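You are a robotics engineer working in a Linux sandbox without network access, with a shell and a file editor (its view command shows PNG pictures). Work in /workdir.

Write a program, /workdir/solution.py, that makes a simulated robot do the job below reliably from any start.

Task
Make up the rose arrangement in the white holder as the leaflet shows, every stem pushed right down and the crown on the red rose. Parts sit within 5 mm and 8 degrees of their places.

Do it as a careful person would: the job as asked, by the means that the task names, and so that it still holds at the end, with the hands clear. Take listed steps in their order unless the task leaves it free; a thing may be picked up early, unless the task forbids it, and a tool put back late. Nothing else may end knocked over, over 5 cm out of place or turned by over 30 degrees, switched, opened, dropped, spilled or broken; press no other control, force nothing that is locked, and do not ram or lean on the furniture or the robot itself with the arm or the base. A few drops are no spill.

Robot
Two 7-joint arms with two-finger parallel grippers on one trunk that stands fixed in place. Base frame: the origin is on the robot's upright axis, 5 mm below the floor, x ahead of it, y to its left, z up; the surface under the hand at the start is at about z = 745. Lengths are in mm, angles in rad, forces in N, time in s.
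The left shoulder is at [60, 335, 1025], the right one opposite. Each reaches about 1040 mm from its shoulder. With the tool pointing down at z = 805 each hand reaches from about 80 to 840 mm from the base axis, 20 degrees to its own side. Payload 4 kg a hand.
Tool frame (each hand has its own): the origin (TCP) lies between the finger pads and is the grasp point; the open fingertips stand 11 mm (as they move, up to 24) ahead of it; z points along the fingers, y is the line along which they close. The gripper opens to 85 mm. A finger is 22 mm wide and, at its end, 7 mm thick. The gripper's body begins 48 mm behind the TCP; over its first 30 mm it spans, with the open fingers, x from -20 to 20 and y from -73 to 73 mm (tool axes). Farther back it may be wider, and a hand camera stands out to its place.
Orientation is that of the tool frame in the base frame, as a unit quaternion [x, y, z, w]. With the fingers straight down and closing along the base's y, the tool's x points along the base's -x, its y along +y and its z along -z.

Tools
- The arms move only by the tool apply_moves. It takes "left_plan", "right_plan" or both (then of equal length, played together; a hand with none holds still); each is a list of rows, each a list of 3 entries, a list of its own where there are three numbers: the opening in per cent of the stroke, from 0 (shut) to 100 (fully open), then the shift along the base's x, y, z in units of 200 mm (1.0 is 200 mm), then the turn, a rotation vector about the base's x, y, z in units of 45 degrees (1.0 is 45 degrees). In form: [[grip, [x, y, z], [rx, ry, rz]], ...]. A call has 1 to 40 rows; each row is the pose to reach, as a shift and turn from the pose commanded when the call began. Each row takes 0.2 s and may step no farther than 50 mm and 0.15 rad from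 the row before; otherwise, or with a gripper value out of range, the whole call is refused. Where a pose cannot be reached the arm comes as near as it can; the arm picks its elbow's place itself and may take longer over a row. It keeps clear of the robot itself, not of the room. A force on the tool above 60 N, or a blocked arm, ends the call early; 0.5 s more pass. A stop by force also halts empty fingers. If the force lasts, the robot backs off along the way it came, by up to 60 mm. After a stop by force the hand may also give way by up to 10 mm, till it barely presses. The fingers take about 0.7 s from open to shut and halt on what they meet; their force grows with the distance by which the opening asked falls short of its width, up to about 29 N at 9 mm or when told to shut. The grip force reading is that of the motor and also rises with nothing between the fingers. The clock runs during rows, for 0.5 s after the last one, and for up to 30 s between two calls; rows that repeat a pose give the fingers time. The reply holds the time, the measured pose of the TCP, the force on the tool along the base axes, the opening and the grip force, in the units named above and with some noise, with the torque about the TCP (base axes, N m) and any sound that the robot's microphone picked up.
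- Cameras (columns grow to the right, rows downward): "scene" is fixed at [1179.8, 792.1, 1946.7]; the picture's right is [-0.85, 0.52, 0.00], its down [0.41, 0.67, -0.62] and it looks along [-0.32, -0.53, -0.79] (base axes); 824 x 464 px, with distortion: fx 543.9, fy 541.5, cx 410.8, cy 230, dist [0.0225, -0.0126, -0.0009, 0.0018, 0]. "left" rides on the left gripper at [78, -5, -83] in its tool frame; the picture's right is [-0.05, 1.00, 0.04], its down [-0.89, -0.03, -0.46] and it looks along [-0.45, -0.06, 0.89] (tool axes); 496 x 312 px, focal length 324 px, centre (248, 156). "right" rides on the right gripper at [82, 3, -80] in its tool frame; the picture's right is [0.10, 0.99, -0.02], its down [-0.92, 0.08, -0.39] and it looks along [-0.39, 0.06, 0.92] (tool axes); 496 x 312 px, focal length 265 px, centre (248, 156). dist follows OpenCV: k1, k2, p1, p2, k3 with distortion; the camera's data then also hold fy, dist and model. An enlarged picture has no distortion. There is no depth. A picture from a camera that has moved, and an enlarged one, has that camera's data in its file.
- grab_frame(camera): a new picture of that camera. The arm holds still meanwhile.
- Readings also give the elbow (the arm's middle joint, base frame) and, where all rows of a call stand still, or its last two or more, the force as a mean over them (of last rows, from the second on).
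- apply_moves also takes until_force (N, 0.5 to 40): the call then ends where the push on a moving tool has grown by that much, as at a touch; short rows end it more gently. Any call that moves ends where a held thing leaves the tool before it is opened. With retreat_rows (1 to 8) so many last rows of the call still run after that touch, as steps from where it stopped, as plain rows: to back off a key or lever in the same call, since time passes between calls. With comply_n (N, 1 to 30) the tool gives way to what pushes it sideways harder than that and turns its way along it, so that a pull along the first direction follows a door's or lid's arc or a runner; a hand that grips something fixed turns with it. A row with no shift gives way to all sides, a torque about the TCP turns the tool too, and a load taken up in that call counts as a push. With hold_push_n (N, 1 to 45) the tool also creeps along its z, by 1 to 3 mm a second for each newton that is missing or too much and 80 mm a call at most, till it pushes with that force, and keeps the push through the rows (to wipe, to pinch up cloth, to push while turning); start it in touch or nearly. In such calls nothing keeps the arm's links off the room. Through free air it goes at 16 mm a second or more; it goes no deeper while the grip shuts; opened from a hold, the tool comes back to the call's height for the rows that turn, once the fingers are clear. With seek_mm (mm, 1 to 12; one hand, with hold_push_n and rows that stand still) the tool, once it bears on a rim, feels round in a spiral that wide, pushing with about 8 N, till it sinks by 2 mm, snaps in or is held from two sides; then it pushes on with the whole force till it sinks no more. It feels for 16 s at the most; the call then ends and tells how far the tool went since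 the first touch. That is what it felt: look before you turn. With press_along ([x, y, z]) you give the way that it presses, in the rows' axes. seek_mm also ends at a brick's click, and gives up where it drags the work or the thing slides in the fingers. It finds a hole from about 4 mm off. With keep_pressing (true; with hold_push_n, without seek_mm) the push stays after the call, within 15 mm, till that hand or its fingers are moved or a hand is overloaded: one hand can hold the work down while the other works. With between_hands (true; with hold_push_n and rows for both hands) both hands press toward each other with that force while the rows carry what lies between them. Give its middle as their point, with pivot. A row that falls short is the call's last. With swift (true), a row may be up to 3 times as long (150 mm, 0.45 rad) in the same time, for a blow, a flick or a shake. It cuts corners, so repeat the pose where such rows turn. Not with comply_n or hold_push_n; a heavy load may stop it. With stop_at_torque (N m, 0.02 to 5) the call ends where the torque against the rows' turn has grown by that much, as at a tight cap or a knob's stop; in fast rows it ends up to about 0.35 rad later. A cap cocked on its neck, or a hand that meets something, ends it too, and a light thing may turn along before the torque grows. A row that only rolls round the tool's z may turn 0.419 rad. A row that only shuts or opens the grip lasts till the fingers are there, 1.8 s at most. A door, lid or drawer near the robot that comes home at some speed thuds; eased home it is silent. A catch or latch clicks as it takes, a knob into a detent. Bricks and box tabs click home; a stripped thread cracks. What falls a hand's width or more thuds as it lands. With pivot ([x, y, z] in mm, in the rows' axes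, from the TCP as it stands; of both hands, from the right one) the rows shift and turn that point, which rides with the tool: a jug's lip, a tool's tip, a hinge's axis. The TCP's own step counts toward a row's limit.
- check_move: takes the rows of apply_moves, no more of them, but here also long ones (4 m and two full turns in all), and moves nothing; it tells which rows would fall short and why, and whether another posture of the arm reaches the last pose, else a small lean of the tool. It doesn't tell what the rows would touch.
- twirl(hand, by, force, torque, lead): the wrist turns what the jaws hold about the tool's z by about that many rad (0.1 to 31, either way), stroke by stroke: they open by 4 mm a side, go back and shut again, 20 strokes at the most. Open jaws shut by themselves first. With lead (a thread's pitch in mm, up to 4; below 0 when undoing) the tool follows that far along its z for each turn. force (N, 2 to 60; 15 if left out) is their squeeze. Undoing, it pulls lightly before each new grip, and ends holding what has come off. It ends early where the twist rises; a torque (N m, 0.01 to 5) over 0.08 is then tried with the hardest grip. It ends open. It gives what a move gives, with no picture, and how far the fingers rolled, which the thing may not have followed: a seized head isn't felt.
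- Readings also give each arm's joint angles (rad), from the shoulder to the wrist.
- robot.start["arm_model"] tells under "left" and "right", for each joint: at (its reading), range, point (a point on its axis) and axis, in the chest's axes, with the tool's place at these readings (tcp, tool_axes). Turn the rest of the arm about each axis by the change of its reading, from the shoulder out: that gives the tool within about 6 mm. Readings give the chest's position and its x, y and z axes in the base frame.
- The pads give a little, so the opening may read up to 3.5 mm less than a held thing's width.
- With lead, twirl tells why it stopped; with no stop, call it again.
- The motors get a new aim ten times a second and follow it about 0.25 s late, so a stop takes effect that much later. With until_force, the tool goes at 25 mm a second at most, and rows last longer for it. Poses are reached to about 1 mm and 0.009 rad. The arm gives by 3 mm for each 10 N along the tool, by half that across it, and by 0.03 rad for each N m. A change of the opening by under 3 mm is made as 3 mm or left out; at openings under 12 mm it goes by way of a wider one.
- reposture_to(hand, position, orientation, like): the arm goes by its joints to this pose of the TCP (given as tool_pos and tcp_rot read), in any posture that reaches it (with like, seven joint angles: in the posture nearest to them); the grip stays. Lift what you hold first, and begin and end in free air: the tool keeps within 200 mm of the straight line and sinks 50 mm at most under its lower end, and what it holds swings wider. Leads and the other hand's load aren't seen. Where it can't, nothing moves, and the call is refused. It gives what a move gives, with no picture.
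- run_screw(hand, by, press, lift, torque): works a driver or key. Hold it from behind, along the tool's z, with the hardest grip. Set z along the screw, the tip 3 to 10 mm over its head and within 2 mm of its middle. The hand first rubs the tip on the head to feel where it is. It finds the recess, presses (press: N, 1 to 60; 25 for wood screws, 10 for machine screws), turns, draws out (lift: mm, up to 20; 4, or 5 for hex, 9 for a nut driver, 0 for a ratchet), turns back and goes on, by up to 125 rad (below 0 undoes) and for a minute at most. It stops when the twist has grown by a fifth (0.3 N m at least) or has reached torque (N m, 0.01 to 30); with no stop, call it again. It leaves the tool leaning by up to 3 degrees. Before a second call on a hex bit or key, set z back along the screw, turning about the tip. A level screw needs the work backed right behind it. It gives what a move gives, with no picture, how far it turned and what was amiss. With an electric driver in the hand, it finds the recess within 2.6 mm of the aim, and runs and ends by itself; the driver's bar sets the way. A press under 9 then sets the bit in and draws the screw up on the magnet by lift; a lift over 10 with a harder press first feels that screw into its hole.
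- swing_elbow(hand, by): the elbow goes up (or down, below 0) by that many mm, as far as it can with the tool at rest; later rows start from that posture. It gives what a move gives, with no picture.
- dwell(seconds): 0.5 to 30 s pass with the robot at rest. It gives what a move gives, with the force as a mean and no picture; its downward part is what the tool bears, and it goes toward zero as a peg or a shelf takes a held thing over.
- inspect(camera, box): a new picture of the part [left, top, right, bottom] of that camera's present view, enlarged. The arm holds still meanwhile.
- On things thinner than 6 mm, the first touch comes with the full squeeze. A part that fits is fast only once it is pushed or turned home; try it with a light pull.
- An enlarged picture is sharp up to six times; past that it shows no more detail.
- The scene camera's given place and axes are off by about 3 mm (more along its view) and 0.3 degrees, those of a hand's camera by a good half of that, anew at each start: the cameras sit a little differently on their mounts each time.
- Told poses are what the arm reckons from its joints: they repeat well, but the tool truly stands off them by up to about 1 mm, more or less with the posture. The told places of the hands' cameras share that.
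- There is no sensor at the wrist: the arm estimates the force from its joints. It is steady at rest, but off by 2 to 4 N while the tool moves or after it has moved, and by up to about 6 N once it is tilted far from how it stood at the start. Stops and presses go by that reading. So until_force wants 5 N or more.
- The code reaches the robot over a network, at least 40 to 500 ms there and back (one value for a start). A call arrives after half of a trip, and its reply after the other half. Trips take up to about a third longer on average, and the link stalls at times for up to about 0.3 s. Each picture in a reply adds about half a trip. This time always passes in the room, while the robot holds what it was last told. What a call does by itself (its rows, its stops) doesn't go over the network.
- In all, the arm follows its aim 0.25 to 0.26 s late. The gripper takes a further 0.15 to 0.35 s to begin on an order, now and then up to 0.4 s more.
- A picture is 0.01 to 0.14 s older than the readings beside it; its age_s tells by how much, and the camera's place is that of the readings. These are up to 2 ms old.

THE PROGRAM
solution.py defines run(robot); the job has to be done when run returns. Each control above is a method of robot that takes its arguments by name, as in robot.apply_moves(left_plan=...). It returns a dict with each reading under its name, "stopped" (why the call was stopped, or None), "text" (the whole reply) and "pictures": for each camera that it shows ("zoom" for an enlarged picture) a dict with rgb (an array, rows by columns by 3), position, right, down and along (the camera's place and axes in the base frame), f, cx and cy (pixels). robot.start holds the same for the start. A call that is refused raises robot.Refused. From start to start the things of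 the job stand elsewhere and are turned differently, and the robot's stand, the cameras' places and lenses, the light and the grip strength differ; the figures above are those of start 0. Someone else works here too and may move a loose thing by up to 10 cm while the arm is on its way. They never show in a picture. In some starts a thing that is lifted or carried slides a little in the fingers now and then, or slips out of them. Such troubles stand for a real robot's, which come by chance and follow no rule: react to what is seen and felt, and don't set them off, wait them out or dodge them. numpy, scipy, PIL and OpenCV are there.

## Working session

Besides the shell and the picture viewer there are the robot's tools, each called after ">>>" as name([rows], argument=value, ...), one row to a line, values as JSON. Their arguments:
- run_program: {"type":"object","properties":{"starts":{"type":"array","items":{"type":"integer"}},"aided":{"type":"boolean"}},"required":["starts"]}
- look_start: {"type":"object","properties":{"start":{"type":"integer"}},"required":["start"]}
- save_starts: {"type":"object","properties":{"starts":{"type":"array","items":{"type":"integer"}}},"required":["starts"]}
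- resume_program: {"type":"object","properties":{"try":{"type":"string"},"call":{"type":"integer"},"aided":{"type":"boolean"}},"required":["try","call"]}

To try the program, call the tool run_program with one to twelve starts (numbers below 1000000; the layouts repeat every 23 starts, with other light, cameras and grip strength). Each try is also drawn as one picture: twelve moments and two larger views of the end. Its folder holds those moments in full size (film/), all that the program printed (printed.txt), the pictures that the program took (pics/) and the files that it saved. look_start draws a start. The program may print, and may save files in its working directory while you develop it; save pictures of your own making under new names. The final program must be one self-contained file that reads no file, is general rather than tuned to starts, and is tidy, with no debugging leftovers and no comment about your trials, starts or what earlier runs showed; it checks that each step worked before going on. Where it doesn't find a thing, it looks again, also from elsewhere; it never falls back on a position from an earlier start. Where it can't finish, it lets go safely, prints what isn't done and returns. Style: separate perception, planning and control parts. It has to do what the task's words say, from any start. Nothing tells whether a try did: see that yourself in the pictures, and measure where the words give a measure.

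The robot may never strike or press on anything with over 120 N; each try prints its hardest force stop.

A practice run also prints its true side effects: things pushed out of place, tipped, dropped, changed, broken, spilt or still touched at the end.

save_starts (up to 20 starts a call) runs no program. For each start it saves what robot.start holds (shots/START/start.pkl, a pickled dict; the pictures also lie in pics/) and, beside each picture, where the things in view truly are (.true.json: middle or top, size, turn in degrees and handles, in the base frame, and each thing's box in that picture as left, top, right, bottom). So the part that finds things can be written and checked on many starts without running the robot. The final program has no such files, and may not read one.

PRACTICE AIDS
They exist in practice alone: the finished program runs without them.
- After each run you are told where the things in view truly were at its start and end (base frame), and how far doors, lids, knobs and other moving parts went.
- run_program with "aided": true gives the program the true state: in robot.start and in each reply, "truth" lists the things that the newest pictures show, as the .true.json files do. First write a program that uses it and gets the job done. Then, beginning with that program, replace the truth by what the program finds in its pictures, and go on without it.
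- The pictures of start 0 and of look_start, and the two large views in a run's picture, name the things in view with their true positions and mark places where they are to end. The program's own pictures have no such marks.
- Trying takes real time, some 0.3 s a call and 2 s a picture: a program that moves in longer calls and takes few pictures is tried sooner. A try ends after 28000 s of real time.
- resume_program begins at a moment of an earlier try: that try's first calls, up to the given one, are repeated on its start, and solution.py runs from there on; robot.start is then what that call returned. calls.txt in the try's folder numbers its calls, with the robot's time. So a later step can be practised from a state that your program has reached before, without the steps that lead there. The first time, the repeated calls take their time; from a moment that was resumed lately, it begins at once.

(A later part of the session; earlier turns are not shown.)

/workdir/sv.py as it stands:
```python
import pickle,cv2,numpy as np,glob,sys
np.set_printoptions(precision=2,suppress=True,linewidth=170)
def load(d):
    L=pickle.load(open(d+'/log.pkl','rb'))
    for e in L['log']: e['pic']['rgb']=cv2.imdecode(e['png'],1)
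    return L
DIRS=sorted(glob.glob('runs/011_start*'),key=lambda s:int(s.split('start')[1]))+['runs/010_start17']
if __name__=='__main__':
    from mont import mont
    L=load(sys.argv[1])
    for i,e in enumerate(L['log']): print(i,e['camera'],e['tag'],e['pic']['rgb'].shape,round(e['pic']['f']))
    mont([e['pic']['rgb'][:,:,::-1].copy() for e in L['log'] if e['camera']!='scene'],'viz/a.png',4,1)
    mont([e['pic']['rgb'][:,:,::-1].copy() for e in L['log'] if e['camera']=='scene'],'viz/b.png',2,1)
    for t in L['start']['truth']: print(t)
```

```bash
cd /workdir && cat src/18_find.py; cat sub.py j.py g.sh l.sh v.py
```

```text
# ---------------------------------------------------------------- Perception: finding things

def fit(kind, views, seeds, shift, swing, match=None, pivot=0.0, tries=1, penalty=lambda poses: 0):
    """The thing near one of the seed poses that the pictures bear out best."""
    match = match or kind.match

    def score(poses):
        return support(match, views, poses).sum(axis=0) - penalty(poses)

    seeds = joined([seeds])
    found = joined([climb(score, seeds[k], shift, swing, pivot) for k in np.argsort(-score(seeds))[:tries]])
    best = found[np.argmax(score(found))]
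    return Thing(kind, best, views, support(match, views, best[None])[:, 0])


def patches(views, tone, level, height, smallest, largest):
    """Middles of the patches of a tone that have a fitting area (mm2), taken to be at a height."""
    places = []
    for view in views:
        for pixels in blobs(view.tones[..., tone] > level):
            if len(pixels) > 8:
                place = view.at_height(pixels.mean(axis=0), height)
                if smallest < len(pixels) / view.project(place)[1] ** 2 < largest:
                    places.append(place)
    return np.reshape(places, (-1, 3))


def find_leaflet(views, kind, near):
    seeds = []
    right, up = kind.PRINTS[0][:2]
    for height in range(225, 320, 15):
        places = patches(views, GREEN, 0.15, kind.table + up * height, 900, 9000)
        prints = upright(thinned(places[norm(places - near) < 650], 8), circle(48))
        seeds.append(prints @ Pose(-height * kind.on_face(right, up), np.eye(3)))
    if len(joined(seeds).p):
        leaflet = fit(kind, views, joined(seeds), 10, [0, 0, 0.06], tries=3)
        return leaflet if leaflet.best > 0.4 else None


def find_block(views, kind, near, radius):
    places = grid_around(near, radius, 12)
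    square = grid_around(2 * kind.half[2] * UP, 90, 30)
    wooden = np.max([np.mean(view.sample(places[:, None] + square)[..., WARM] > 0.25, axis=1) for view in views], axis=0)
    if wooden.max() >= 0.5:
        seeds = upright(places[wooden >= 0.5][:1500], circle(36)[:18])
        rough = fit(kind, views, seeds, [8, 8, 0], [0, 0, 0.08], partial(kind.match, width=12)).pose
        block = fit(kind, views, upright(rough.p[None], bearing(rough.x) + circle(2)), [3, 3, 0], [0, 0, 0.03], tries=2)
        return block if block.best > 0.4 else None


def find_frill(views, kind, near, radius):
    """The frill standing level, with its foot at the height of near."""
    rough = fit(kind, views, upright(grid_around(near, radius, 8)), [4, 4, 0], 0, partial(kind.match, width=14))
    frill = fit(kind, views, rough.pose, [2, 2, 0], 0)
    return frill if frill.best > 0.3 else None


def find_crown(views, kind, near, radius, solids):
    places = patches(views, WARM, 0.3, near[2] + kind.middle, 80, 1500)
    places = places[(norm(places - near) < radius) & (distance_to(solids, places) > 10)]
    if len(places):
        seeds = upright((thinned(places, 6)[:, None] + grid_around(-kind.middle * UP, 12, 3)).reshape(-1, 3))
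        crown = fit(kind, views, seeds, [2, 2, 0], 0)
        return crown if crown.best > 0.45 and crown.second > 0.3 else None


def stem_points(views, tone, near, radius, height, solids):
    """Points in the room that two or more pictures show on something thin of that tone."""
    scales = [view.f / norm(view.pose.p - near) for view in views]
    layers = [cv2.morphologyEx(view.tones[..., tone], cv2.MORPH_TOPHAT, disc(14 * scale)) for view, scale in zip(views, scales)]
    found = [np.zeros((0, 3))]
    for view, layer, scale in zip(views, layers, scales):
        crest = (layer > 0.09) & (layer > 0.85 * cv2.dilate(layer, disc(5)))
        pixels = thinned(np.argwhere(crest)[:, ::-1], 5 * scale)
        pixels = pixels[norm(view.at_height(pixels, near[2]) - near) < radius]
        if len(pixels):
            points = np.stack([view.at_height(pixels, near[2] + z) for z in np.arange(1, height, 2.0)], axis=1)
            votes = sum(soft(second.sample(points, thin), 0.1) * (angle_between(second.pose.p - points, view.pose.p - points) > 0.2)
                        for second, thin in zip(views, layers))
            enough = np.maximum(0.45, 0.7 * votes.max(axis=1, keepdims=True))
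            found.append(points[(votes > enough) & (votes >= ndimage.maximum_filter1d(votes, 11))])
    points = thinned(np.vstack(found), 3)
    return points[distance_to(solids, points) > 0]


def stem_seeds(views, tone, points):
    """Poses of stems that begin at one of the points and run through another; the best of those that are alike."""
    spans = norm(points[:, None] - points)
    first, second = np.nonzero((spans > 9) & (spans < 50))
    lines = thinned(np.hstack([points[first], 20 * unit(points[second] - points[first])]), 3)
    lines = lines[::len(lines) // 12000 + 1]
    seeds = Pose(lines[:, :3] - lines[:, 3:] / 8, axes_from(lines[:, 3:], np.cross(UP, lines[:, 3:]) + 1e-6))
    if not len(lines):
        return seeds
    order = np.argsort(-support(lambda view, poses: sum(stem_match(view, poses, tone, 30)), views, seeds).sum(axis=0))
    return seeds[order[np.sort(np.unique(np.floor(lines[order] / 6), axis=0, return_index=True)[1])[:2500]]]


def find_loose(views, kinds, count, near, radius, solids):
    """Up to count stemmed parts of the kinds that lie about in any attitude; near is on the table."""
    def unsteady(kind, poses):
        ends = poses.place([(0, 0, 3), (0, 0, kind.middle)])
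        room = np.minimum(distance_to(solids + solids_of(found), ends), ends[..., 2] - near[2])
        sunk = np.maximum(0, [0, kind.thickness / 3] - room).sum(axis=1)
        return 0.1 * (sunk + np.maximum(0, room[:, 1] - kind.radius - 6))

    tone, found = kinds[0].tone, []
    views = [view.copy() for view in views]
    seeds = stem_seeds(views, tone, stem_points(views, tone, near, radius, 150, solids))
    while len(seeds.p) and len(found) < count:
        thing = max((fit(kind, views, seeds, 2.5, 0.1, pivot=kind.stem / 2, tries=2, penalty=partial(unsteady, kind)) for kind in kinds),
                    key=lambda thing: thing.clarity - unsteady(thing.kind, thing.pose[None])[0])
        if thing.best < 0.4:
            break
        if thing.best > 0.5 and thing.second > 0.3 and thing.pose.z[2] < 0.9:
            found.append(thing)
            thing.views = [view.copy() for view in thing.views]
        for view in views:
            view.erase(tone, np.linspace(thing.pose.p, thing.middle, 30), 4.5)
            view.erase(tone, thing.pose.point(0, 0, thing.kind.stem + 15)[None], thing.kind.radius)
        seeds = seeds[distance_to(thing.solids(), seeds.p) > 4]
    return found


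def fit_standing(views, kind, pose, loosely=False):
    """A part whose tip is at the bottom of a hole, and how it leans and is turned there. Loosely, it may be stuck higher up."""
    def strain(poses):
        height = np.maximum(0, poses.p[:, 2] - pose.p[2]) * loosely
        aside = poses.p - pose.p - np.outer(height, UP)
        lean = np.maximum(0, angle_between(poses.z, UP) - 0.08 - 0.004 * height)
        return 10 * lean + 0.05 * norm(aside) ** 2 + 0.008 * height + 0.3 * np.minimum(angle_between(poses.x, pose.x), 0.7)

    leans = grid_around(np.zeros(3), 72, 18) / 1000
    ways = upright(np.outer(range(0, 1 + 30 * loosely, 6), UP), np.radians(range(-90, 90, 10) if isinstance(kind, Butterfly) else [0]))
    seeds = pose @ ways[:, None] @ Pose(0 * leans, turn(leans))
    thing = fit(kind, views, seeds, 0.5 + loosely * UP, [0.015, 0.015, 0.08], kind.head_match, tries=2, penalty=strain)
    thing.stands = True
    return thing


def find_standing(views, block, roses, butterfly):
    """The roses and butterflies that stand in the block's holes."""
    found = []
    for number, tip in enumerate(block.pose.place(block.kind.bottoms)):
        kinds, enough = (roses, 1.15) if number < len(Block.ROSE_HOLES) else ([butterfly], 0.45)
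        thing = max((fit_standing(views, kind, Pose(tip, block.pose.r)) for kind in kinds), key=lambda thing: thing.clarity)
        if thing.clarity > enough:
            found.append(thing)
    return found


def find_again(thing, views):
    """A part as new pictures show it together with the earlier ones, and how clearly the new ones do."""
    kind, every = thing.kind, thing.views[-4:] + 2 * views
    match = kind.head_match if thing.stands and kind.stem else kind.match
    if thing.stands and kind.stem:
        found = fit_standing(every, kind, Pose(thing.pose.p, axes_from(UP, thing.pose.x)))
    elif kind.stem or thing.pose.z[2] < 0.999:
        found = fit(kind, every, thing.pose, 1.5, 0.04, pivot=kind.middle)
    else:
        found = fit(kind, every, thing.pose, [2, 2, 0], 0)
    return found, support(match, views, found.pose[None]).max()


# ---------------------------------------------------------------- Perception: measuring a part in the hand

def covered(profiles, step):
    """How far each profile keeps its first value before it falls to its last, and by how much it falls."""
    high, low = profiles[..., :4].mean(axis=-1, keepdims=True), profiles[..., -5:].mean(axis=-1, keepdims=True)
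    shares = np.clip((profiles - low) / np.maximum(high - low, 1e-3), 0, 1)
    return step * shares.sum(axis=-1), np.nan_to_num(high - low)[..., 0]


def trace_stem(view, kind, pose):
    """Points that a picture shows on the middle line of a stem, and in the middle of its round end if that is clear."""
    turned = facing(view, pose, 0)[0]
    line = pose.place(np.outer(np.arange(5, kind.stem - 2, 2.0), UP))
    offsets = np.arange(0.125, 6.5, 0.25)[:, None] * np.array([1, -1])[:, None, None] * turned.y
    sides, contrast = covered(view.sample(line[:, None, None] + offsets)[..., kind.tone], 0.25)
    clear = (contrast.min(axis=1) > 0.08) & (np.abs(sides.sum(axis=1) - 2 * STEM_RADIUS) < 1.6)
    line = (line + (sides[:, :1] - sides[:, 1:]) / 2 * turned.y)[clear]
    if clear.sum() < 4:
        return line[:0], line[:0]
    outward = -unit(across(pose.z, unit(view.pose.p - pose.p)))
    start = pose.point(0, 0, STEM_RADIUS) - 1.5 * outward
    run, contrast = covered(view.sample(start + np.arange(0.125, 8.5, 0.25)[None, :, None] * outward)[..., kind.tone], 0.25)
    end = start + (run[:, None] - sides[clear].mean()) * outward
    return line, end[(contrast > 0.08) & clear[:4].any()]


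def measure_stem(views, trust, kind, rough, slid):
    """The pose of a held stem from pictures whose cameras may be off by so many mm, with the doubt of its tip and lean."""
    traces = [trace_stem(view, kind, rough) for view in views]

    def posed(values):
        return rough @ Pose(values[:3], turn(np.r_[values[3:5], 0]))

    def misfit(values):
        pose = posed(values)
        parts = [values[:5] / [8, 8, 8, 0.2, 0.2], values[5:], slid(pose) / [4, 0.9, 4]]
        for view, (line, end), offset in zip(views, traces, values[5:].reshape(-1, 3) * np.c_[trust]):
            eye = view.pose.p
            parts.append(dot(line + offset - pose.p, unit(np.cross(pose.z, line - eye))) / 0.3)
            parts.append(dot(end + offset - pose.point(0, 0, STEM_RADIUS), unit(across(pose.z, unit(end - eye)))) / 0.4)
        return np.concatenate(parts)

    result = least_squares(misfit, np.zeros(5 + 3 * len(views)), loss="soft_l1", f_scale=2)
    doubt = np.sqrt(np.diag(np.linalg.pinv(result.jac.T @ result.jac))) * max(1, np.abs(result.x[5:]).max() / 2)
    return posed(result.x), norm(doubt[:3] * [1, 1, 0.4]), doubt[3:5].max()


def find_held(views, trust, kind, pads, expected):
    """The pose of a part that may have swung and slid between the pads, and whether the pictures make it sure."""
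    swings = turn(np.radians([(x, y, 0) for x in (-6, 0, 6) for y in range(-60, 61, 4)]))
    slides = np.array([(x, 0, z) for x in range(-8, 9, 4) for z in range(-4, 9, 4)])
    motions = Pose(np.repeat(slides, len(swings), axis=0), np.tile(swings, (len(slides), 1, 1)))

    def slid(poses):
        return pads.local(poses.point(*expected.local(pads.p)))

    def strayed(poses):
        return slid(poses) ** 2 @ [0.001, 0.01, 0.001] + 0.3 * norm(turn_between(expected.r, poses.r))

    rough = fit(kind, views, pads @ motions @ pads.inverse() @ expected, 1.5, 0.04, pivot=kind.middle, tries=2, penalty=strayed)
    if not kind.stem:
        return rough.pose, rough.second > 0.3
    pose = measure_stem(views, trust, kind, rough.pose, slid)[0]
    pose, tip_doubt, lean_doubt = measure_stem(views, trust, kind, pose, slid)
    return pose, tip_doubt < 1.8 and lean_doubt < 0.02
def sub(f,a,b,n=1):
    import glob
    if not f.endswith('.py'): f=glob.glob('/workdir/src/'+f+'*')[0]
    s=open(f).read(); assert a in s,(f,a); open(f,'w').write(s.replace(a,b) if n==0 else s.replace(a,b,n))
from lib import *
import glob
for d in sorted(glob.glob('runs/%s_start*'%sys.argv[1])):
    L=pickle.load(open(d+'/log.pkl','rb')); print(d[-3:],judge(L['end']) if L['end'] else '')
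#!/bin/bash
# g.sh RUN starts... : troubles only, deduplicated
r=$1; shift
for s in "$@"; do echo "=== $s $(tail -1 runs/${r}_start$s/log.txt | cut -c1-30)"; grep -E " ! |LAY|SHOVE|PRESS|REGRIP|STOP|Stopped|Not done|Error|TRUE" runs/${r}_start$s/log.txt | sed -E 's/^\[ *[0-9]+\| *([0-9]+)\|(c[0-9]+)\|(p[0-9]+)\] +/\2 \3 /' | awk '{k=$0; sub(/^c[0-9]+ p[0-9]+ /,"",k); if(n[k]++<3) print}' | cut -c1-150; done
#!/bin/bash
# l.sh RUN_START c0 c1 : log lines between calls
f=runs/${1/_/_start}/log.txt
sed -E 's/^\[ *[0-9]+\| *[0-9]+\|c([0-9]+)\|(p[0-9]+)\] +/\1 \2 /' $f | awk -v a=$2 -v b=$3 '$1>=a && $1<=b' | uniq | tr -s ' ' | cut -c1-${4:-210}
from lib import *
R=Run(sys.argv[1]); I=[j for a in sys.argv[2:] for j in (range(int(a.split('-')[0]),int(a.split('-')[1])+1) if '-' in a else [int(a)])]
show([label(fitw(bgr(R.view(i)),*((496,330) if len(I)<10 else (400,260))),'%d %s %s'%(i,R.view(i).camera,R.view(i).tag)) for i in I],3 if len(I)<10 else 4)
```

```bash
cd /workdir && cat src/48_grasps.py; sed -n 1,200p lib.py | cut -c1-220
```

```text
# ---------------------------------------------------------------- Planning: grasps and transfers

APPROACH = 60.0  # how far a hand comes in along its fingers
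DETOUR = 12.0  # the cost of laying a part down to take it again


class Grip:
    """A way to take a kind of part, as tool poses in the part's frame that lean by various angles about the closing line.

    The fingertips go a depth past the point, and feel their way on from there if the part may lie flat on something.
    """

    def __init__(self, point, closing, along, depth, width, play, leans, best, turns, seats=True, cost=0.0, feel=0.0):
        leans = np.radians(leans)
        axes = axes_from(along, np.cross(closing, along)) @ turn(np.outer(-leans, [0, 1, 0]))
        self.holds = Pose(point - (fingertip_reach(width) - depth) * axes[..., 2], axes)
        self.costs = cost + 1.5 * np.abs(leans - np.radians(best))
        self.width, self.opening, self.seats, self.feel = width, width + 2 * play, seats, feel
        self.release = width + min(2 * play, 6 if width > 20 else 12)
        self.spins = upright(np.zeros((1, 3)), circle(turns))


def grips(kind):
    """A positive lean tips the part's lower end towards the hand's camera. Some grips serve only to move a part."""
    x, y = np.eye(3)[:2]
    if isinstance(kind, Frill):
        down, normal = turn(kind.slope * y) @ -UP, turn(kind.slope * y) @ x
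        return [Grip(kind.radius * x + kind.middle * UP, side * normal, down, 22, 4, 12, range(-30, 31, 15), 0, 36) for side in (1, -1)]
    if isinstance(kind, Crown):
        return [Grip(0.65 * kind.length * UP, y, -UP, 8, 2 * kind.radius, play, range(-30, 31, 10), 0, 24, cost=cost)
                for play, cost in ((8, 0), (4, 1.5))]
    if isinstance(kind, Butterfly):
        return [Grip(kind.middle * UP, y, -UP, 12, kind.thickness, 9, range(-50, 51, 10), 10, 2),
                Grip((kind.length - 16) * UP, y, -UP, 12, kind.thickness, 9, [-75, -62, 62, 75], 10, 2)] + [
            Grip(height * UP, x, -UP, -6, kind.thickness, 7, [lean - 12, lean, lean + 12], lean, 2, False, cost + (lean < 0), 10)
            for height, cost in ((kind.stem - 19, 0), (kind.stem - 35, 2), (20, 6)) for lean in (72, -72)]
    head = partial(Grip, kind.middle * UP, y, -UP, 11, kind.thickness)
    square = [head(6.5, range(-65, 76, 10), 18, 36), head(3.5, range(-65, 76, 10), 18, 36, cost=1.5),
              head(5, [*range(-125, -70, 15), *range(80, 126, 15)], 90, 36, False)]
    pinches = [Grip(height * UP, y, -UP, 6, 2 * STEM_RADIUS, play, range(75, 286, 15), 120, 36, False, cost)
               for height, play, cost in ((kind.stem - 18, 8, 1), (kind.stem - 15, 3.5, 3), (12, 3.5, 4))]
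    skewed = [Grip(kind.middle * UP, skew @ y, skew @ -UP, 11, kind.thickness, 5, range(-120, 121, 15), 60, 36, False, 4)
              for skew in turn(np.outer([0.5, -0.5, 0.8, -0.8], x))]
    return square + pinches + skewed


def part_balls(kind):
    """A part as balls in its own frame."""
    if isinstance(kind, Frill):
        rings = [(kind.foot + 1, 5, 5, 40), ((kind.foot + kind.radius) / 2, kind.middle / 2, 5, 30), (kind.radius, kind.middle, 5, 40)]
    elif isinstance(kind, Crown):
        rings = [(kind.radius - 7, 5, 5, 10), (kind.radius - 5, kind.length - 5, 5, 10)]
    else:
        rings = [(0, height, STEM_RADIUS, 1) for height in np.linspace(STEM_RADIUS, kind.stem, 8)]
        if isinstance(kind, Rose):
            rings += [(kind.radius - 12, kind.middle, 12, 8), (0, kind.length - 11, 11, 1)]
        else:
            rings += [(kind.radius - 4, kind.length - 4, 4, 2), (kind.radius - 9, kind.stem + 4, 4, 2)]
    return np.array([(*(out * heading(angle) + height * UP), size) for out, height, size, count in rings for angle in circle(count)])


class Reach:
    """The best tool poses of an arm for each hold: those in reach, with room for the hand on its way in and out."""

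    def __init__(self, kinematics, tools, opening, rise, solids, floor, extra=0.0, least=1.2):
        self.tools, self.postures = tools, np.zeros(tools.p.shape[:-1] + (7,))
        self.cost = np.where(tools.z[..., 2] < -0.1, extra, np.inf)
        alive = np.isfinite(self.cost)
        if alive.any():
            options, cost = kinematics.postures(tools[alive])
            for shift in (-APPROACH * tools.z[alive], rise):
                nearby, awkward = kinematics.postures(tools[alive].shifted(shift))
                cost = np.where(np.abs(nearby - options).max(axis=-1) < 1.2, np.maximum(cost, awkward), np.inf)
            self.postures[alive] = options[np.arange(len(cost)), cost.argmin(axis=1)]
            self.cost[alive] += cost.min(axis=1)
        gaps, balls, back = np.full(self.cost.shape, 6.0), hand_balls(opening), -APPROACH * tools.z
        for shift in (0, back / 4, back / 2, back, rise / 4, rise / 2, rise):
            alive = np.isfinite(self.cost) & (gaps > least)
            gaps[alive] = np.minimum(gaps[alive], clearance(tools.shifted(shift)[alive], balls, solids, floor, 6))
        self.cost += np.where(gaps > least, 3 * ramp(gaps, 6, 1) ** 2, np.inf)
        alive = np.isfinite(self.cost)
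        if alive.any():
            self.cost[alive] += np.where(kinematics.forearm_gap(self.postures[alive], solids, floor) > 10, 0, np.inf)

    def best(self, extra):
        """The lowest cost with something added, and its tool pose and posture."""
        cost = self.cost + extra
        best = np.unravel_index(cost.argmin(), cost.shape)
        return cost[best], self.tools[best], self.postures[best]


def spun(parts, spins, holds):
    """Tool poses (hold, part and spin) for each hold on each of the parts in each of its like turns."""
    return joined([parts[:, None] @ spins])[None] @ holds[:, None]


def way_out(thing, scene):
    """The shift that lifts a part off its place: straight up unless something overhangs it."""
    if thing.stands:
        return 55 * unit(thing.pose.z + UP)
    ways = np.vstack([UP] + [unit(heading(circle(12)) * lean + UP) for lean in (0.4, 1, 2.5)])
    path = thing.pose.shifted(ways[:, None] * np.linspace(18, 70, 6)[:, None])
    gaps = clearance(path, part_balls(thing.kind), scene.solids(thing), -np.inf, 4).min(axis=1)
    return 60 * ways[np.argmax(gaps + 2 * ways[:, 2])]


@dataclass
class Pick:
    cost: float
    hand: str
    thing: Thing
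    grip: Grip
    tool: Pose
    posture: np.ndarray
    rise: np.ndarray
    direct: bool


def least_costly(picks):
    return min((pick for pick in picks if np.isfinite(pick.cost)), key=lambda pick: pick.cost + 6 * pick.thing.stands, default=None)


@dataclass
class Load:
    """A part in a hand; hold is the tool's pose in the part's frame."""

    kind: object
    grip: Grip
    hold: Pose

    def balls(self):
        balls = part_balls(self.kind)
        return np.column_stack([self.hold.local(balls[:, :3]), balls[:, 3]])


@dataclass
class Put:
    tool: Pose
    posture: np.ndarray
    place: object = None
    short: float = 0.0


class Planner:
    """Chooses which hand takes which part how, and where it puts it."""

    def __init__(self, scene, kinematics):
        self.scene, self.kinematics = scene, kinematics
        self.failed = {hand: [] for hand in HANDS}

    def _distrust(self, hand, tools):
        """A cost on tool poses like those that have gone wrong."""
        return sum(1.5 * (norm(tools.p - bad.p) < 15) * ramp(dot(tools.x, bad.x) + dot(tools.z, bad.z), 1.6, 2) for bad in self.failed[hand])

    def _seatings(self, hand, kind, grip, holds, in_block=False):
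        """Ways to seat a part, which may be let go short of home once its stem is well in; and their (place, short)."""
        scene, spins = self.scene, grip.spins
        shorts = (0, 12, 24) if kind.stem else [Crown.DROP * (kind is scene.crown)]
        choices = [(place, short) for place in scene.open_places(kind) for short in shorts]
        if in_block:
            choices, spins = [(place, short) for place in scene.block_places() for short in (0, 12)], upright(np.zeros((1, 3)), circle(24))
        seats = joined([scene.seat(place).shifted(short * UP) for place, short in choices])
        choices = [choice for choice in choices for _ in spins.p]
        tools = spun(seats, spins, holds)
        extra = np.array([(short > 0) + short / 20 for _, short in choices]) + self._distrust(hand, tools)
        return Reach(self.kinematics[hand], tools, grip.release, 80 * UP, scene.obstacles(), scene.table, extra, 2), choices

    def _takings(self, hand, thing, grip, rise):
        tools = spun(thing.pose[None], grip.spins, grip.holds)
        extra = grip.costs[:, None] + self._distrust(hand, tools) + 2 * np.abs(tools.y[..., 2]) * bool(thing.kind.stem)
        return Reach(self.kinematics[hand], tools, grip.opening, rise, self.scene.obstacles(thing), self.scene.table, extra)

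    def pick(self, things, hand_costs):
        """The best grasp on one of the things that lets it be seated; failing that, one that lets it be laid down anew."""
        kind, picks = things[0].kind, []
        rises = [way_out(thing, self.scene) for thing in things]
        for grip in grips(kind):
            if any(pick.cost < grip.costs.min() + (1.5 if grip.seats else DETOUR) for pick in picks):
                break
            for hand, hand_cost in hand_costs.items():
                takings = [self._takings(hand, thing, grip, rise) for thing, rise in zip(things, rises)]
                useful = np.any([np.isfinite(taking.cost).any(axis=1) for taking in takings], axis=0)
                onward = np.full(len(useful), np.inf)
                if grip.seats and useful.any():
                    onward[useful] = self._seatings(hand, kind, grip, grip.holds[useful])[0].cost.min(axis=1)
                for thing, rise, taking in zip(things, rises, takings):
                    aside = DETOUR * (1 + thing.stands) + 3 * (1 + taking.tools.z[..., 2])
                    cost = taking.cost + np.minimum(onward[:, None], aside) + hand_cost
                    best = np.unravel_index(cost.argmin(), cost.shape)
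                    picks.append(Pick(cost[best], hand, thing, grip, taking.tools[best], taking.postures[best], rise,
                                      np.isfinite(onward[best[0]])))
        return least_costly(picks)

    def regrip(self, thing, hand_costs):
        """The best grasp on a seated part that is only to be set straight."""
        picks = []
        for grip in (grip for grip in grips(thing.kind) if grip.seats):
            for hand, hand_cost in hand_costs.items():
                taking = self._takings(hand, thing, grip, 5 * UP)
                cost, tool, posture = taking.best(hand_cost)
                picks.append(Pick(cost, hand, thing, grip, tool, posture, 0 * UP, True))
        return least_costly(picks)

    def shove(self, things, hand_costs):
        """A stroke of the fingertips that pushes one of the things out of a tight spot; the pick's rise is the stroke."""
        for height in (-5, 7):
            pick = least_costly(self._shove(thing, way, run_up, height, hand, hand_costs[hand])
                                for thing, way, run_up, hand in product(things, heading(circle(24)), (16, 40, 65), HANDS))
            if pick:
                return pick

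    def _shove(self, thing, way, run_up, height, hand, hand_cost):
        scene, grip = self.scene, Grip(np.zeros(3), [0, 1, 0], -UP, 0, 14, 0, [0], 0, 18)
        solids, part, fingers = scene.obstacles(thing), part_balls(thing.kind), hand_balls(grip.opening)
        strokes = np.outer(range(0, 141, 10), way)
        gaps = clearance(thing.pose.shifted(strokes), part, solids, -np.inf)
        strokes = strokes[np.minimum.accumulate(gaps) > min(0, gaps[0]) - 7]
        slants = turn(np.vstack([np.zeros(3)] + [slant * heading(circle(18)) for slant in (0.25, 0.5, 0.75, 1)]))
        tools = spun(Pose(0 * slants[:, 0], slants), grip.spins, grip.holds)[0].shifted(
            np.r_[thing.middle[:2], max(thing.middle[2] + height, scene.table + 3.5)] - (thing.kind.radius + run_up) * way)
        extra = 2 * np.abs(tools.y @ way) + 2 * tools.z[:, 2] + run_up / 25 + self._distrust(hand, tools) if len(strokes) > 3 else np.inf
        reach = Reach(self.kinematics[hand], tools, grip.opening, 0 * UP, solids + thing.solids(), scene.table, extra + hand_cost)
        some = cheapest(reach.cost, 150) if np.isfinite(reach.cost).any() else [0]
        path = tools[some].shifted((strokes + (run_up - 10) * way)[:, None])
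        clear = np.all([clearance(path.shifted(-back * path.z), fingers, solids, scene.table, 4) > 1.5 for back in (0, 25, 50)], axis=0)
        ends = thing.middle + strokes
        gain = np.minimum(scene.room(ends, thing), 90) + np.minimum(scene.over_table(ends) - 30, 0) - 0.2 * np.abs(norm(strokes) - 70)
        cost = np.where(np.logical_and.accumulate(clear) & (norm(strokes) > 25)[:, None], reach.cost[some] - gain[:, None] / 10, np.inf)
        length, k = np.unravel_index(cost.argmin(), cost.shape)
        return Pick(cost.min(), hand, thing, grip, tools[some[k]], reach.postures[some[k]], strokes[length] + (run_up - 10) * way, False)

    def seat(self, hand, joints, load, in_block=False):
        """Where and how to seat a held part, in the arrangement or in the block."""
        if in_block and not self.scene.block_places():
            return None
        reach, choices = self._seatings(hand, load.kind, load.grip, load.hold[None], in_block)
        cost = reach.cost[0] + 0.15 * norm(reach.postures[0] - joints)
        best = cost.argmin()
        return Put(reach.tools[0, best], reach.postures[0, best], *choices[best]) if np.isfinite(cost[best]) else None

    def press(self, hand, joints, top):
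        """How to bring the shut fingertips down on the top of a part."""
        grip = Grip(top, [0, 1, 0], -UP, 0, 0, 0, range(-30, 31, 10), 0, 12)
        tools = upright(top[None], circle(12))[None] @ grip.holds.shifted(-top)[:, None]
        reach = Reach(self.kinematics[hand], tools, 0, 50 * UP, self.scene.solids(), self.scene.table, grip.costs[:, None])
        cost, tool, posture = reach.best(0.3 * norm(reach.postures - joints))
        return Put(tool, posture) if np.isfinite(cost) else None

    def _rests(self, kind):
        """Poses in which a part can be left on free spots of the table, with their costs."""
        scene = self.scene
        spots = grid_around(scene.foot, 450, 45)
        room = scene.room(spots) - kind.radius
        cost = np.where(room > 25, 3 * ramp(room, 80, 25), np.inf) + np.maximum(0, 35 - scene.over_table(spots)) / 8
        chosen = cheapest(np.where(cost < 10, cost, np.inf), 24)
        rests = upright(spots[chosen], circle(12) if kind.stem else [0])
        cost = np.repeat(cost[chosen], 12 if kind.stem else 1)
        if kind.stem:
            attitudes = product([-35, -17, 0, 15, 30, 47], [0]) if isinstance(kind, Rose) else product([-17, 0, 15], [0, 90])
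            raised, rolled = np.radians(list(attitudes)).T
            axes, balls = turn(np.outer(np.pi / 2 + raised, [0, 1, 0])) @ turn(np.outer(rolled, UP)), part_balls(kind)
            sunk = np.max(balls[:, 3] - axes[:, 2] @ balls[:, :3].T, axis=1)
            rests = joined([rests[:, None] @ Pose(np.outer(sunk, UP) - kind.middle * across(axes[..., 2], UP), axes)])
            cost = (cost[:, None] + 6 * np.abs(raised)).ravel()
        return rests, np.where(clearance(rests, part_balls(kind), scene.solids(), -np.inf) > 12, cost, np.inf)

    def lay_down(self, hand, joints, load):
        """Where and how to put a held part on the table so that it can be taken again and seated."""
        kind, grip = load.kind, load.grip
        rests, extra = self._rests(kind)
        tools = spun(rests, grip.spins, load.hold[None])
        extra = np.repeat(extra, len(grip.spins.p)) + 3 * np.abs(tools.y[0, :, 2]) + self._distrust(hand, tools[0])
        usable = np.flatnonzero(np.isfinite(extra) & (tools.z[0, :, 2] < -0.3) & (np.abs(tools.y[0, :, 2]) < 0.45))
        if not len(usable):
            return None
        reach = Reach(self.kinematics[hand], tools[0, usable], grip.opening, 60 * UP, self.scene.obstacles(), self.scene.table - 2, extra[usable])
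        cost, rest_of = reach.cost + 0.1 * norm(reach.postures - joints), usable // len(grip.spins.p)
        order = cheapest(cost, len(cost))
        again = grips(kind)[0]
        onward = {taker: self._seatings(taker, kind, again, again.holds)[0].cost.min(axis=1, keepdims=True) for taker in HANDS}
        best, lowest = None, np.inf
        for k in order[np.sort(np.unique(rest_of[order], return_index=True)[1])][:90]:
            if cost[k] + 1 > lowest:
                break
            thing = Thing(kind, rests[rest_of[k]])
            total = cost[k] + min(DETOUR, *((self._takings(taker, thing, again, 60 * UP).cost + onward[taker]).min() for taker in HANDS))
            if total < lowest:
                best, lowest = Put(reach.tools[k], reach.postures[k]), total
        return best

    def station(self, hand, start, put, load, balls, mount, eye):
        """A pose and posture close to a put, where the hand's own camera and an eye see the held part against a plain ground."""
        scene, kinematics, kind = self.scene, self.kinematics[hand], load.kind
        ring = np.vstack([np.zeros(3)] + [radius * heading(circle(18)) for radius in (90, 140, 190)])
        home = (put.tool @ load.hold.inverse()).p
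        middle = home + 40 * UP if isinstance(put.place, tuple) else scene.holder.top
        tips = np.vstack([middle + ring + height * UP for height in (50, 90, 130)])
        tools = put.tool.shifted(tips - home)
        options, cost = kinematics.postures(tools)
        cost = cost + 0.5 * norm(options - put.posture)
        postures, cost = options[np.arange(len(tips)), cost.argmin(axis=1)], cost.min(axis=1)
        cost += np.where(clearance(tools, balls, scene.obstacles(), scene.table) > 22, 0, np.inf)
        cost += 6 * ramp(scene.over_table(tips), 50, -40) + (norm(tools.p - put.tool.p) + 0.3 * norm(tools.p - start.p)) / 200
        marks = tips + np.array([0, 0.4 * kind.length])[:, None, None] * UP
        if kind.tone != LIGHT:
            alike = solids_of(thing for thing in scene.fixtures + scene.loose if kind.tone == WARM or thing is not scene.block)
            for eyes, weight in (((tools @ mount).p, 3), (eye, 1)):
                cost += weight * np.mean(~backdrop_is_free(eyes, marks, scene.holder.solids()), axis=0)
                cost += weight * np.mean(~backdrop_is_free(eyes, marks, alike), axis=0) / 3
        for k in cheapest(cost, 40):
            cost[k] -= 1.5 * sight_is_free(eye, marks[:, k], kinematics.solids(postures[k], 5)).all()
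        best = cost.argmin()
        return (tools[best], postures[best]) if np.isfinite(cost[best]) else (put.tool.shifted(130 * UP), put.posture)
import glob as _g
for _f in sorted(_g.glob('/workdir/src/*.py')): exec(compile(open(_f).read(),_f,'exec'))
from sv import load,DIRS
from mont import mont
import sys,time,pickle
def views_of(L):
    M={n:Mounting() for n in HANDS+('scene',)}
    V=[]
    for e in L['log']:
        v=View(e['pic'],M[e['camera']],abs(e['pic']['f']-L['start']['pictures'][e['camera']]['f'])>1); v.tag=e['tag']; v.rd=e['rd']; v.camera=e['camera']; V.append(v)
    return V,M
def truth(L,n): return [t for t in L['start']['truth'] if n in t['name']]
def bgr(v): return v.rgb[:,:,::-1].copy()
def grey(m): return cv2.cvtColor((np.clip(np.nan_to_num(m),0,1)*255).astype(np.uint8),cv2.COLOR_GRAY2BGR)
def survey(d):
    L=load(d); V,M=views_of(L); ho=truth(L,'holder')[0]
    H=Holder(np.array([*ho['centre'][:2],844.])+[15,-15,0]); S=[]
    for v in V:
        if v.project(H.top)[1]<1.2 or not v.shows(H.top): continue
        s=Sighting(v,H,45,0.1 if S else np.pi/3)
        if len(s.numbers)>=6: S.append(s); H.top,H.yaw=s.top,s.yaw
    calibrate(H,S,M); return L,V,H
def dots(im,v,pts,c=(0,0,255),r=1,k=1):
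    for p in v.project(np.reshape(pts,(-1,3)))[0]:
        if np.abs(p).max()<5000: cv2.circle(im,tuple(((p*k+(k-1)/2)*16).round().astype(int)),int(r*16),c,-1,cv2.LINE_AA,4)
def draw(v,things,k=1):
    im=cv2.resize(bgr(v),None,fx=k,fy=k,interpolation=cv2.INTER_CUBIC)
    for t in things:
        if t is None: continue
        for s in t.solids():
            if isinstance(s,Lathe):
                if isinstance(t.kind,Frill): dots(im,v,t.pose.place(t.kind.radius*heading(circle(40))+t.kind.middle*UP),(0,0,255),1,k)
                else: dots(im,v,outline(v,s.pose[None],s.section,24)[0],(255,0,0) if 'red' in t.kind.name else (0,0,255),1,k)
            elif isinstance(s,Rod): dots(im,v,np.linspace(s.a,s.b,4),(255,0,255),1,k)
            else: dots(im,v,s.pose.place(np.array(np.meshgrid(*[[-1,1]]*3)).reshape(3,-1).T*s.half),(255,0,0),1.5,k)
    return im
def compare(L,things):
    T=[t for t in L['start']['truth'] if 'holder' not in t['name'] and any(w in t['name'] for w in ('rose','butterfly','crown','frill','stem block'))]; out=[]
    for t in things:
        if t is None: out.append('NONE'); continue
        if t.kind.name=='leaflet': continue
        c=t.pose.point(0,0,t.kind.half[2] if t.kind.name=='block' else t.kind.length/2); C=[x for x in T if t.kind.name.split()[0] in x['name']]
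        x=min(C,key=lambda x:norm(x['centre']-c)) if C else None
        if x is None or norm(x['centre']-c)>15: out.append('EXTRA %s %s'%(t.kind.name,c.round())); continue
        T.remove(x); out.append('%s%.1f/%d'%(t.kind.name[:3],norm(x['centre']-c),np.degrees(angle_between(t.pose.z,UP))-x['tilt']))
    return ' '.join(out+['MISSING %s %s t%d'%(x['name'],x['centre'],x['tilt']) for x in T])
import io
class Run:
    """a logged run: .V views, .events(name) -> unpickled args"""
    def __init__(s,d):
        if not d.startswith('runs/'): d='runs/'+d.replace('_','_start')
        s.d=d; s.L=pickle.load(open(d+'/log.pkl','rb')); s.cache={}; s.M=s.un(s.L['mountings'])
        if not hasattr(s.M['left'],'casts'):
            for m in s.M.values(): m.casts={False:[],True:[]}
            f0={}
            for i,e in enumerate(s.L['log']):
                e['enlarged']=abs(f0.setdefault(e['camera'],e['pic']['f'])-e['pic']['f'])>1
                if i<30: s.view(i)
    def view(s,i):
        if i not in s.cache:
            if len(s.cache)>40: s.cache.clear()
            e=s.L['log'][i]; v=View(dict(e['pic'],rgb=cv2.imdecode(e['png'],1)),s.M[e['camera']],e['enlarged']); v.tag,v.rd,v.camera,v.truth,v.index=e['tag'],e['rd'],e['camera'],e['truth'],i; s.cache[i]=v
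        return s.cache[i]
    def un(s,b):
        class U(pickle.Unpickler):
            def persistent_load(u,p): return s.view(p[1]) if p[0]=='view' else globals()[p[1]]
        return U(io.BytesIO(b)).load()
    def events(s,name,p=None):
        for n,pi,c,b in s.L['events']:
            if n==name and (p is None or pi in np.atleast_1d(p)): yield pi,s.un(b)
    def event(s,name,p): return list(s.events(name,p))[-1][1]
def label(im,t): cv2.putText(im,str(t),(4,16),0,0.55,(0,0,255),1,cv2.LINE_AA); return im
def fitw(im,w=496,h=330):
    k=min(w/im.shape[1],h/im.shape[0]); return cv2.resize(im,None,fx=k,fy=k,interpolation=cv2.INTER_AREA)
def show(ims,cols=3,out='viz/a.png'):
    import os
    if os.path.exists(out): os.remove(out)
    mont(ims,out,cols,1)
def true_err(v,kind,pose):
    c=pose.point(0,0,kind.length/2); C=[t for t in v.truth or [] if kind.name.split()[0] in t['name']]
    if not C: return np.full(3,np.nan),np.nan
    t=min(C,key=lambda t:norm(t['centre']-c)); return c-t['centre'],np.degrees(angle_between(pose.z,UP))-t['tilt']
def judge(T):
    """offsets of true middles from the true places"""
    g=lambda n:[t for t in T if n in t['name']]
    if not g('holder'): return 'no holder'
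    ho=g('holder')[0]; H=Holder(np.array([*ho['centre'][:2],ho['foot_top_z'][1]],float)); H.scale=s=ho['size'][0]/180; H.yaw=np.radians(ho['yaw']); S=Scene(H); out=[]
    for n,k in (('frill',S.frill),('cream',S.cream),('red stem',S.red),('butterfly',S.butterfly),('crown',S.crown)):
        for t in g(n):
            if norm((t['centre']-H.top)[:2])>110: continue
            P=[H.holes[p]-H.DEPTH*s*UP if k.stem else S.foot+71*s*UP if p=='frill' else H.top+(113.7-43.3-14)*s*UP for p in S.steps[k]]
            E=[t['centre']-p-k.length/2*UP for p in P]; j=np.argmin(norm(E))
            out.append('%s%.1f/%d'%(n[:3],norm(E[j]),t['tilt'])+('y%d'%round(np.degrees(wrap(np.radians(t['yaw'])-H.yaw-H.ANGLES[S.steps[k][j]]-np.pi/2,np.pi))) if k is S.butterfly else ''))
    return ' '.join(out)
def crop(im,v,point,k,w=496,h=330):
    c=(v.project(point)[0]*k).astype(int).clip(0,np.array(im.shape[1::-1])); B=cv2.copyMakeBorder(im,600,600,600,600,0); return B[c[1]+600-h//2:c[1]+600+h//2,c[0]+600-w//2:c[0]+600+w//2].copy()
def zoom(v,things,point,k=3,w=496,h=330): return label(crop(draw(v,things,k),v,point,k,w,h),v.index)
def tone(v,point,t,k=3,w=496,h=330,g=1): return crop(cv2.resize(grey(v.tones[...,t]*g),None,fx=k,fy=k),v,point,k,w,h)
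def arms_at(R,p):
    rd=dict(R.L['start']); rd.update(R.L['log'][p]['rd']); return {h:Arm(None,h,rd) for h in HANDS}
def scene_at(R,p):
    e=[e for e in R.L['events'] if e[0] in ('pick','seat') and e[1]<=p][-1]; return R.un(e[3])[0].scene
```

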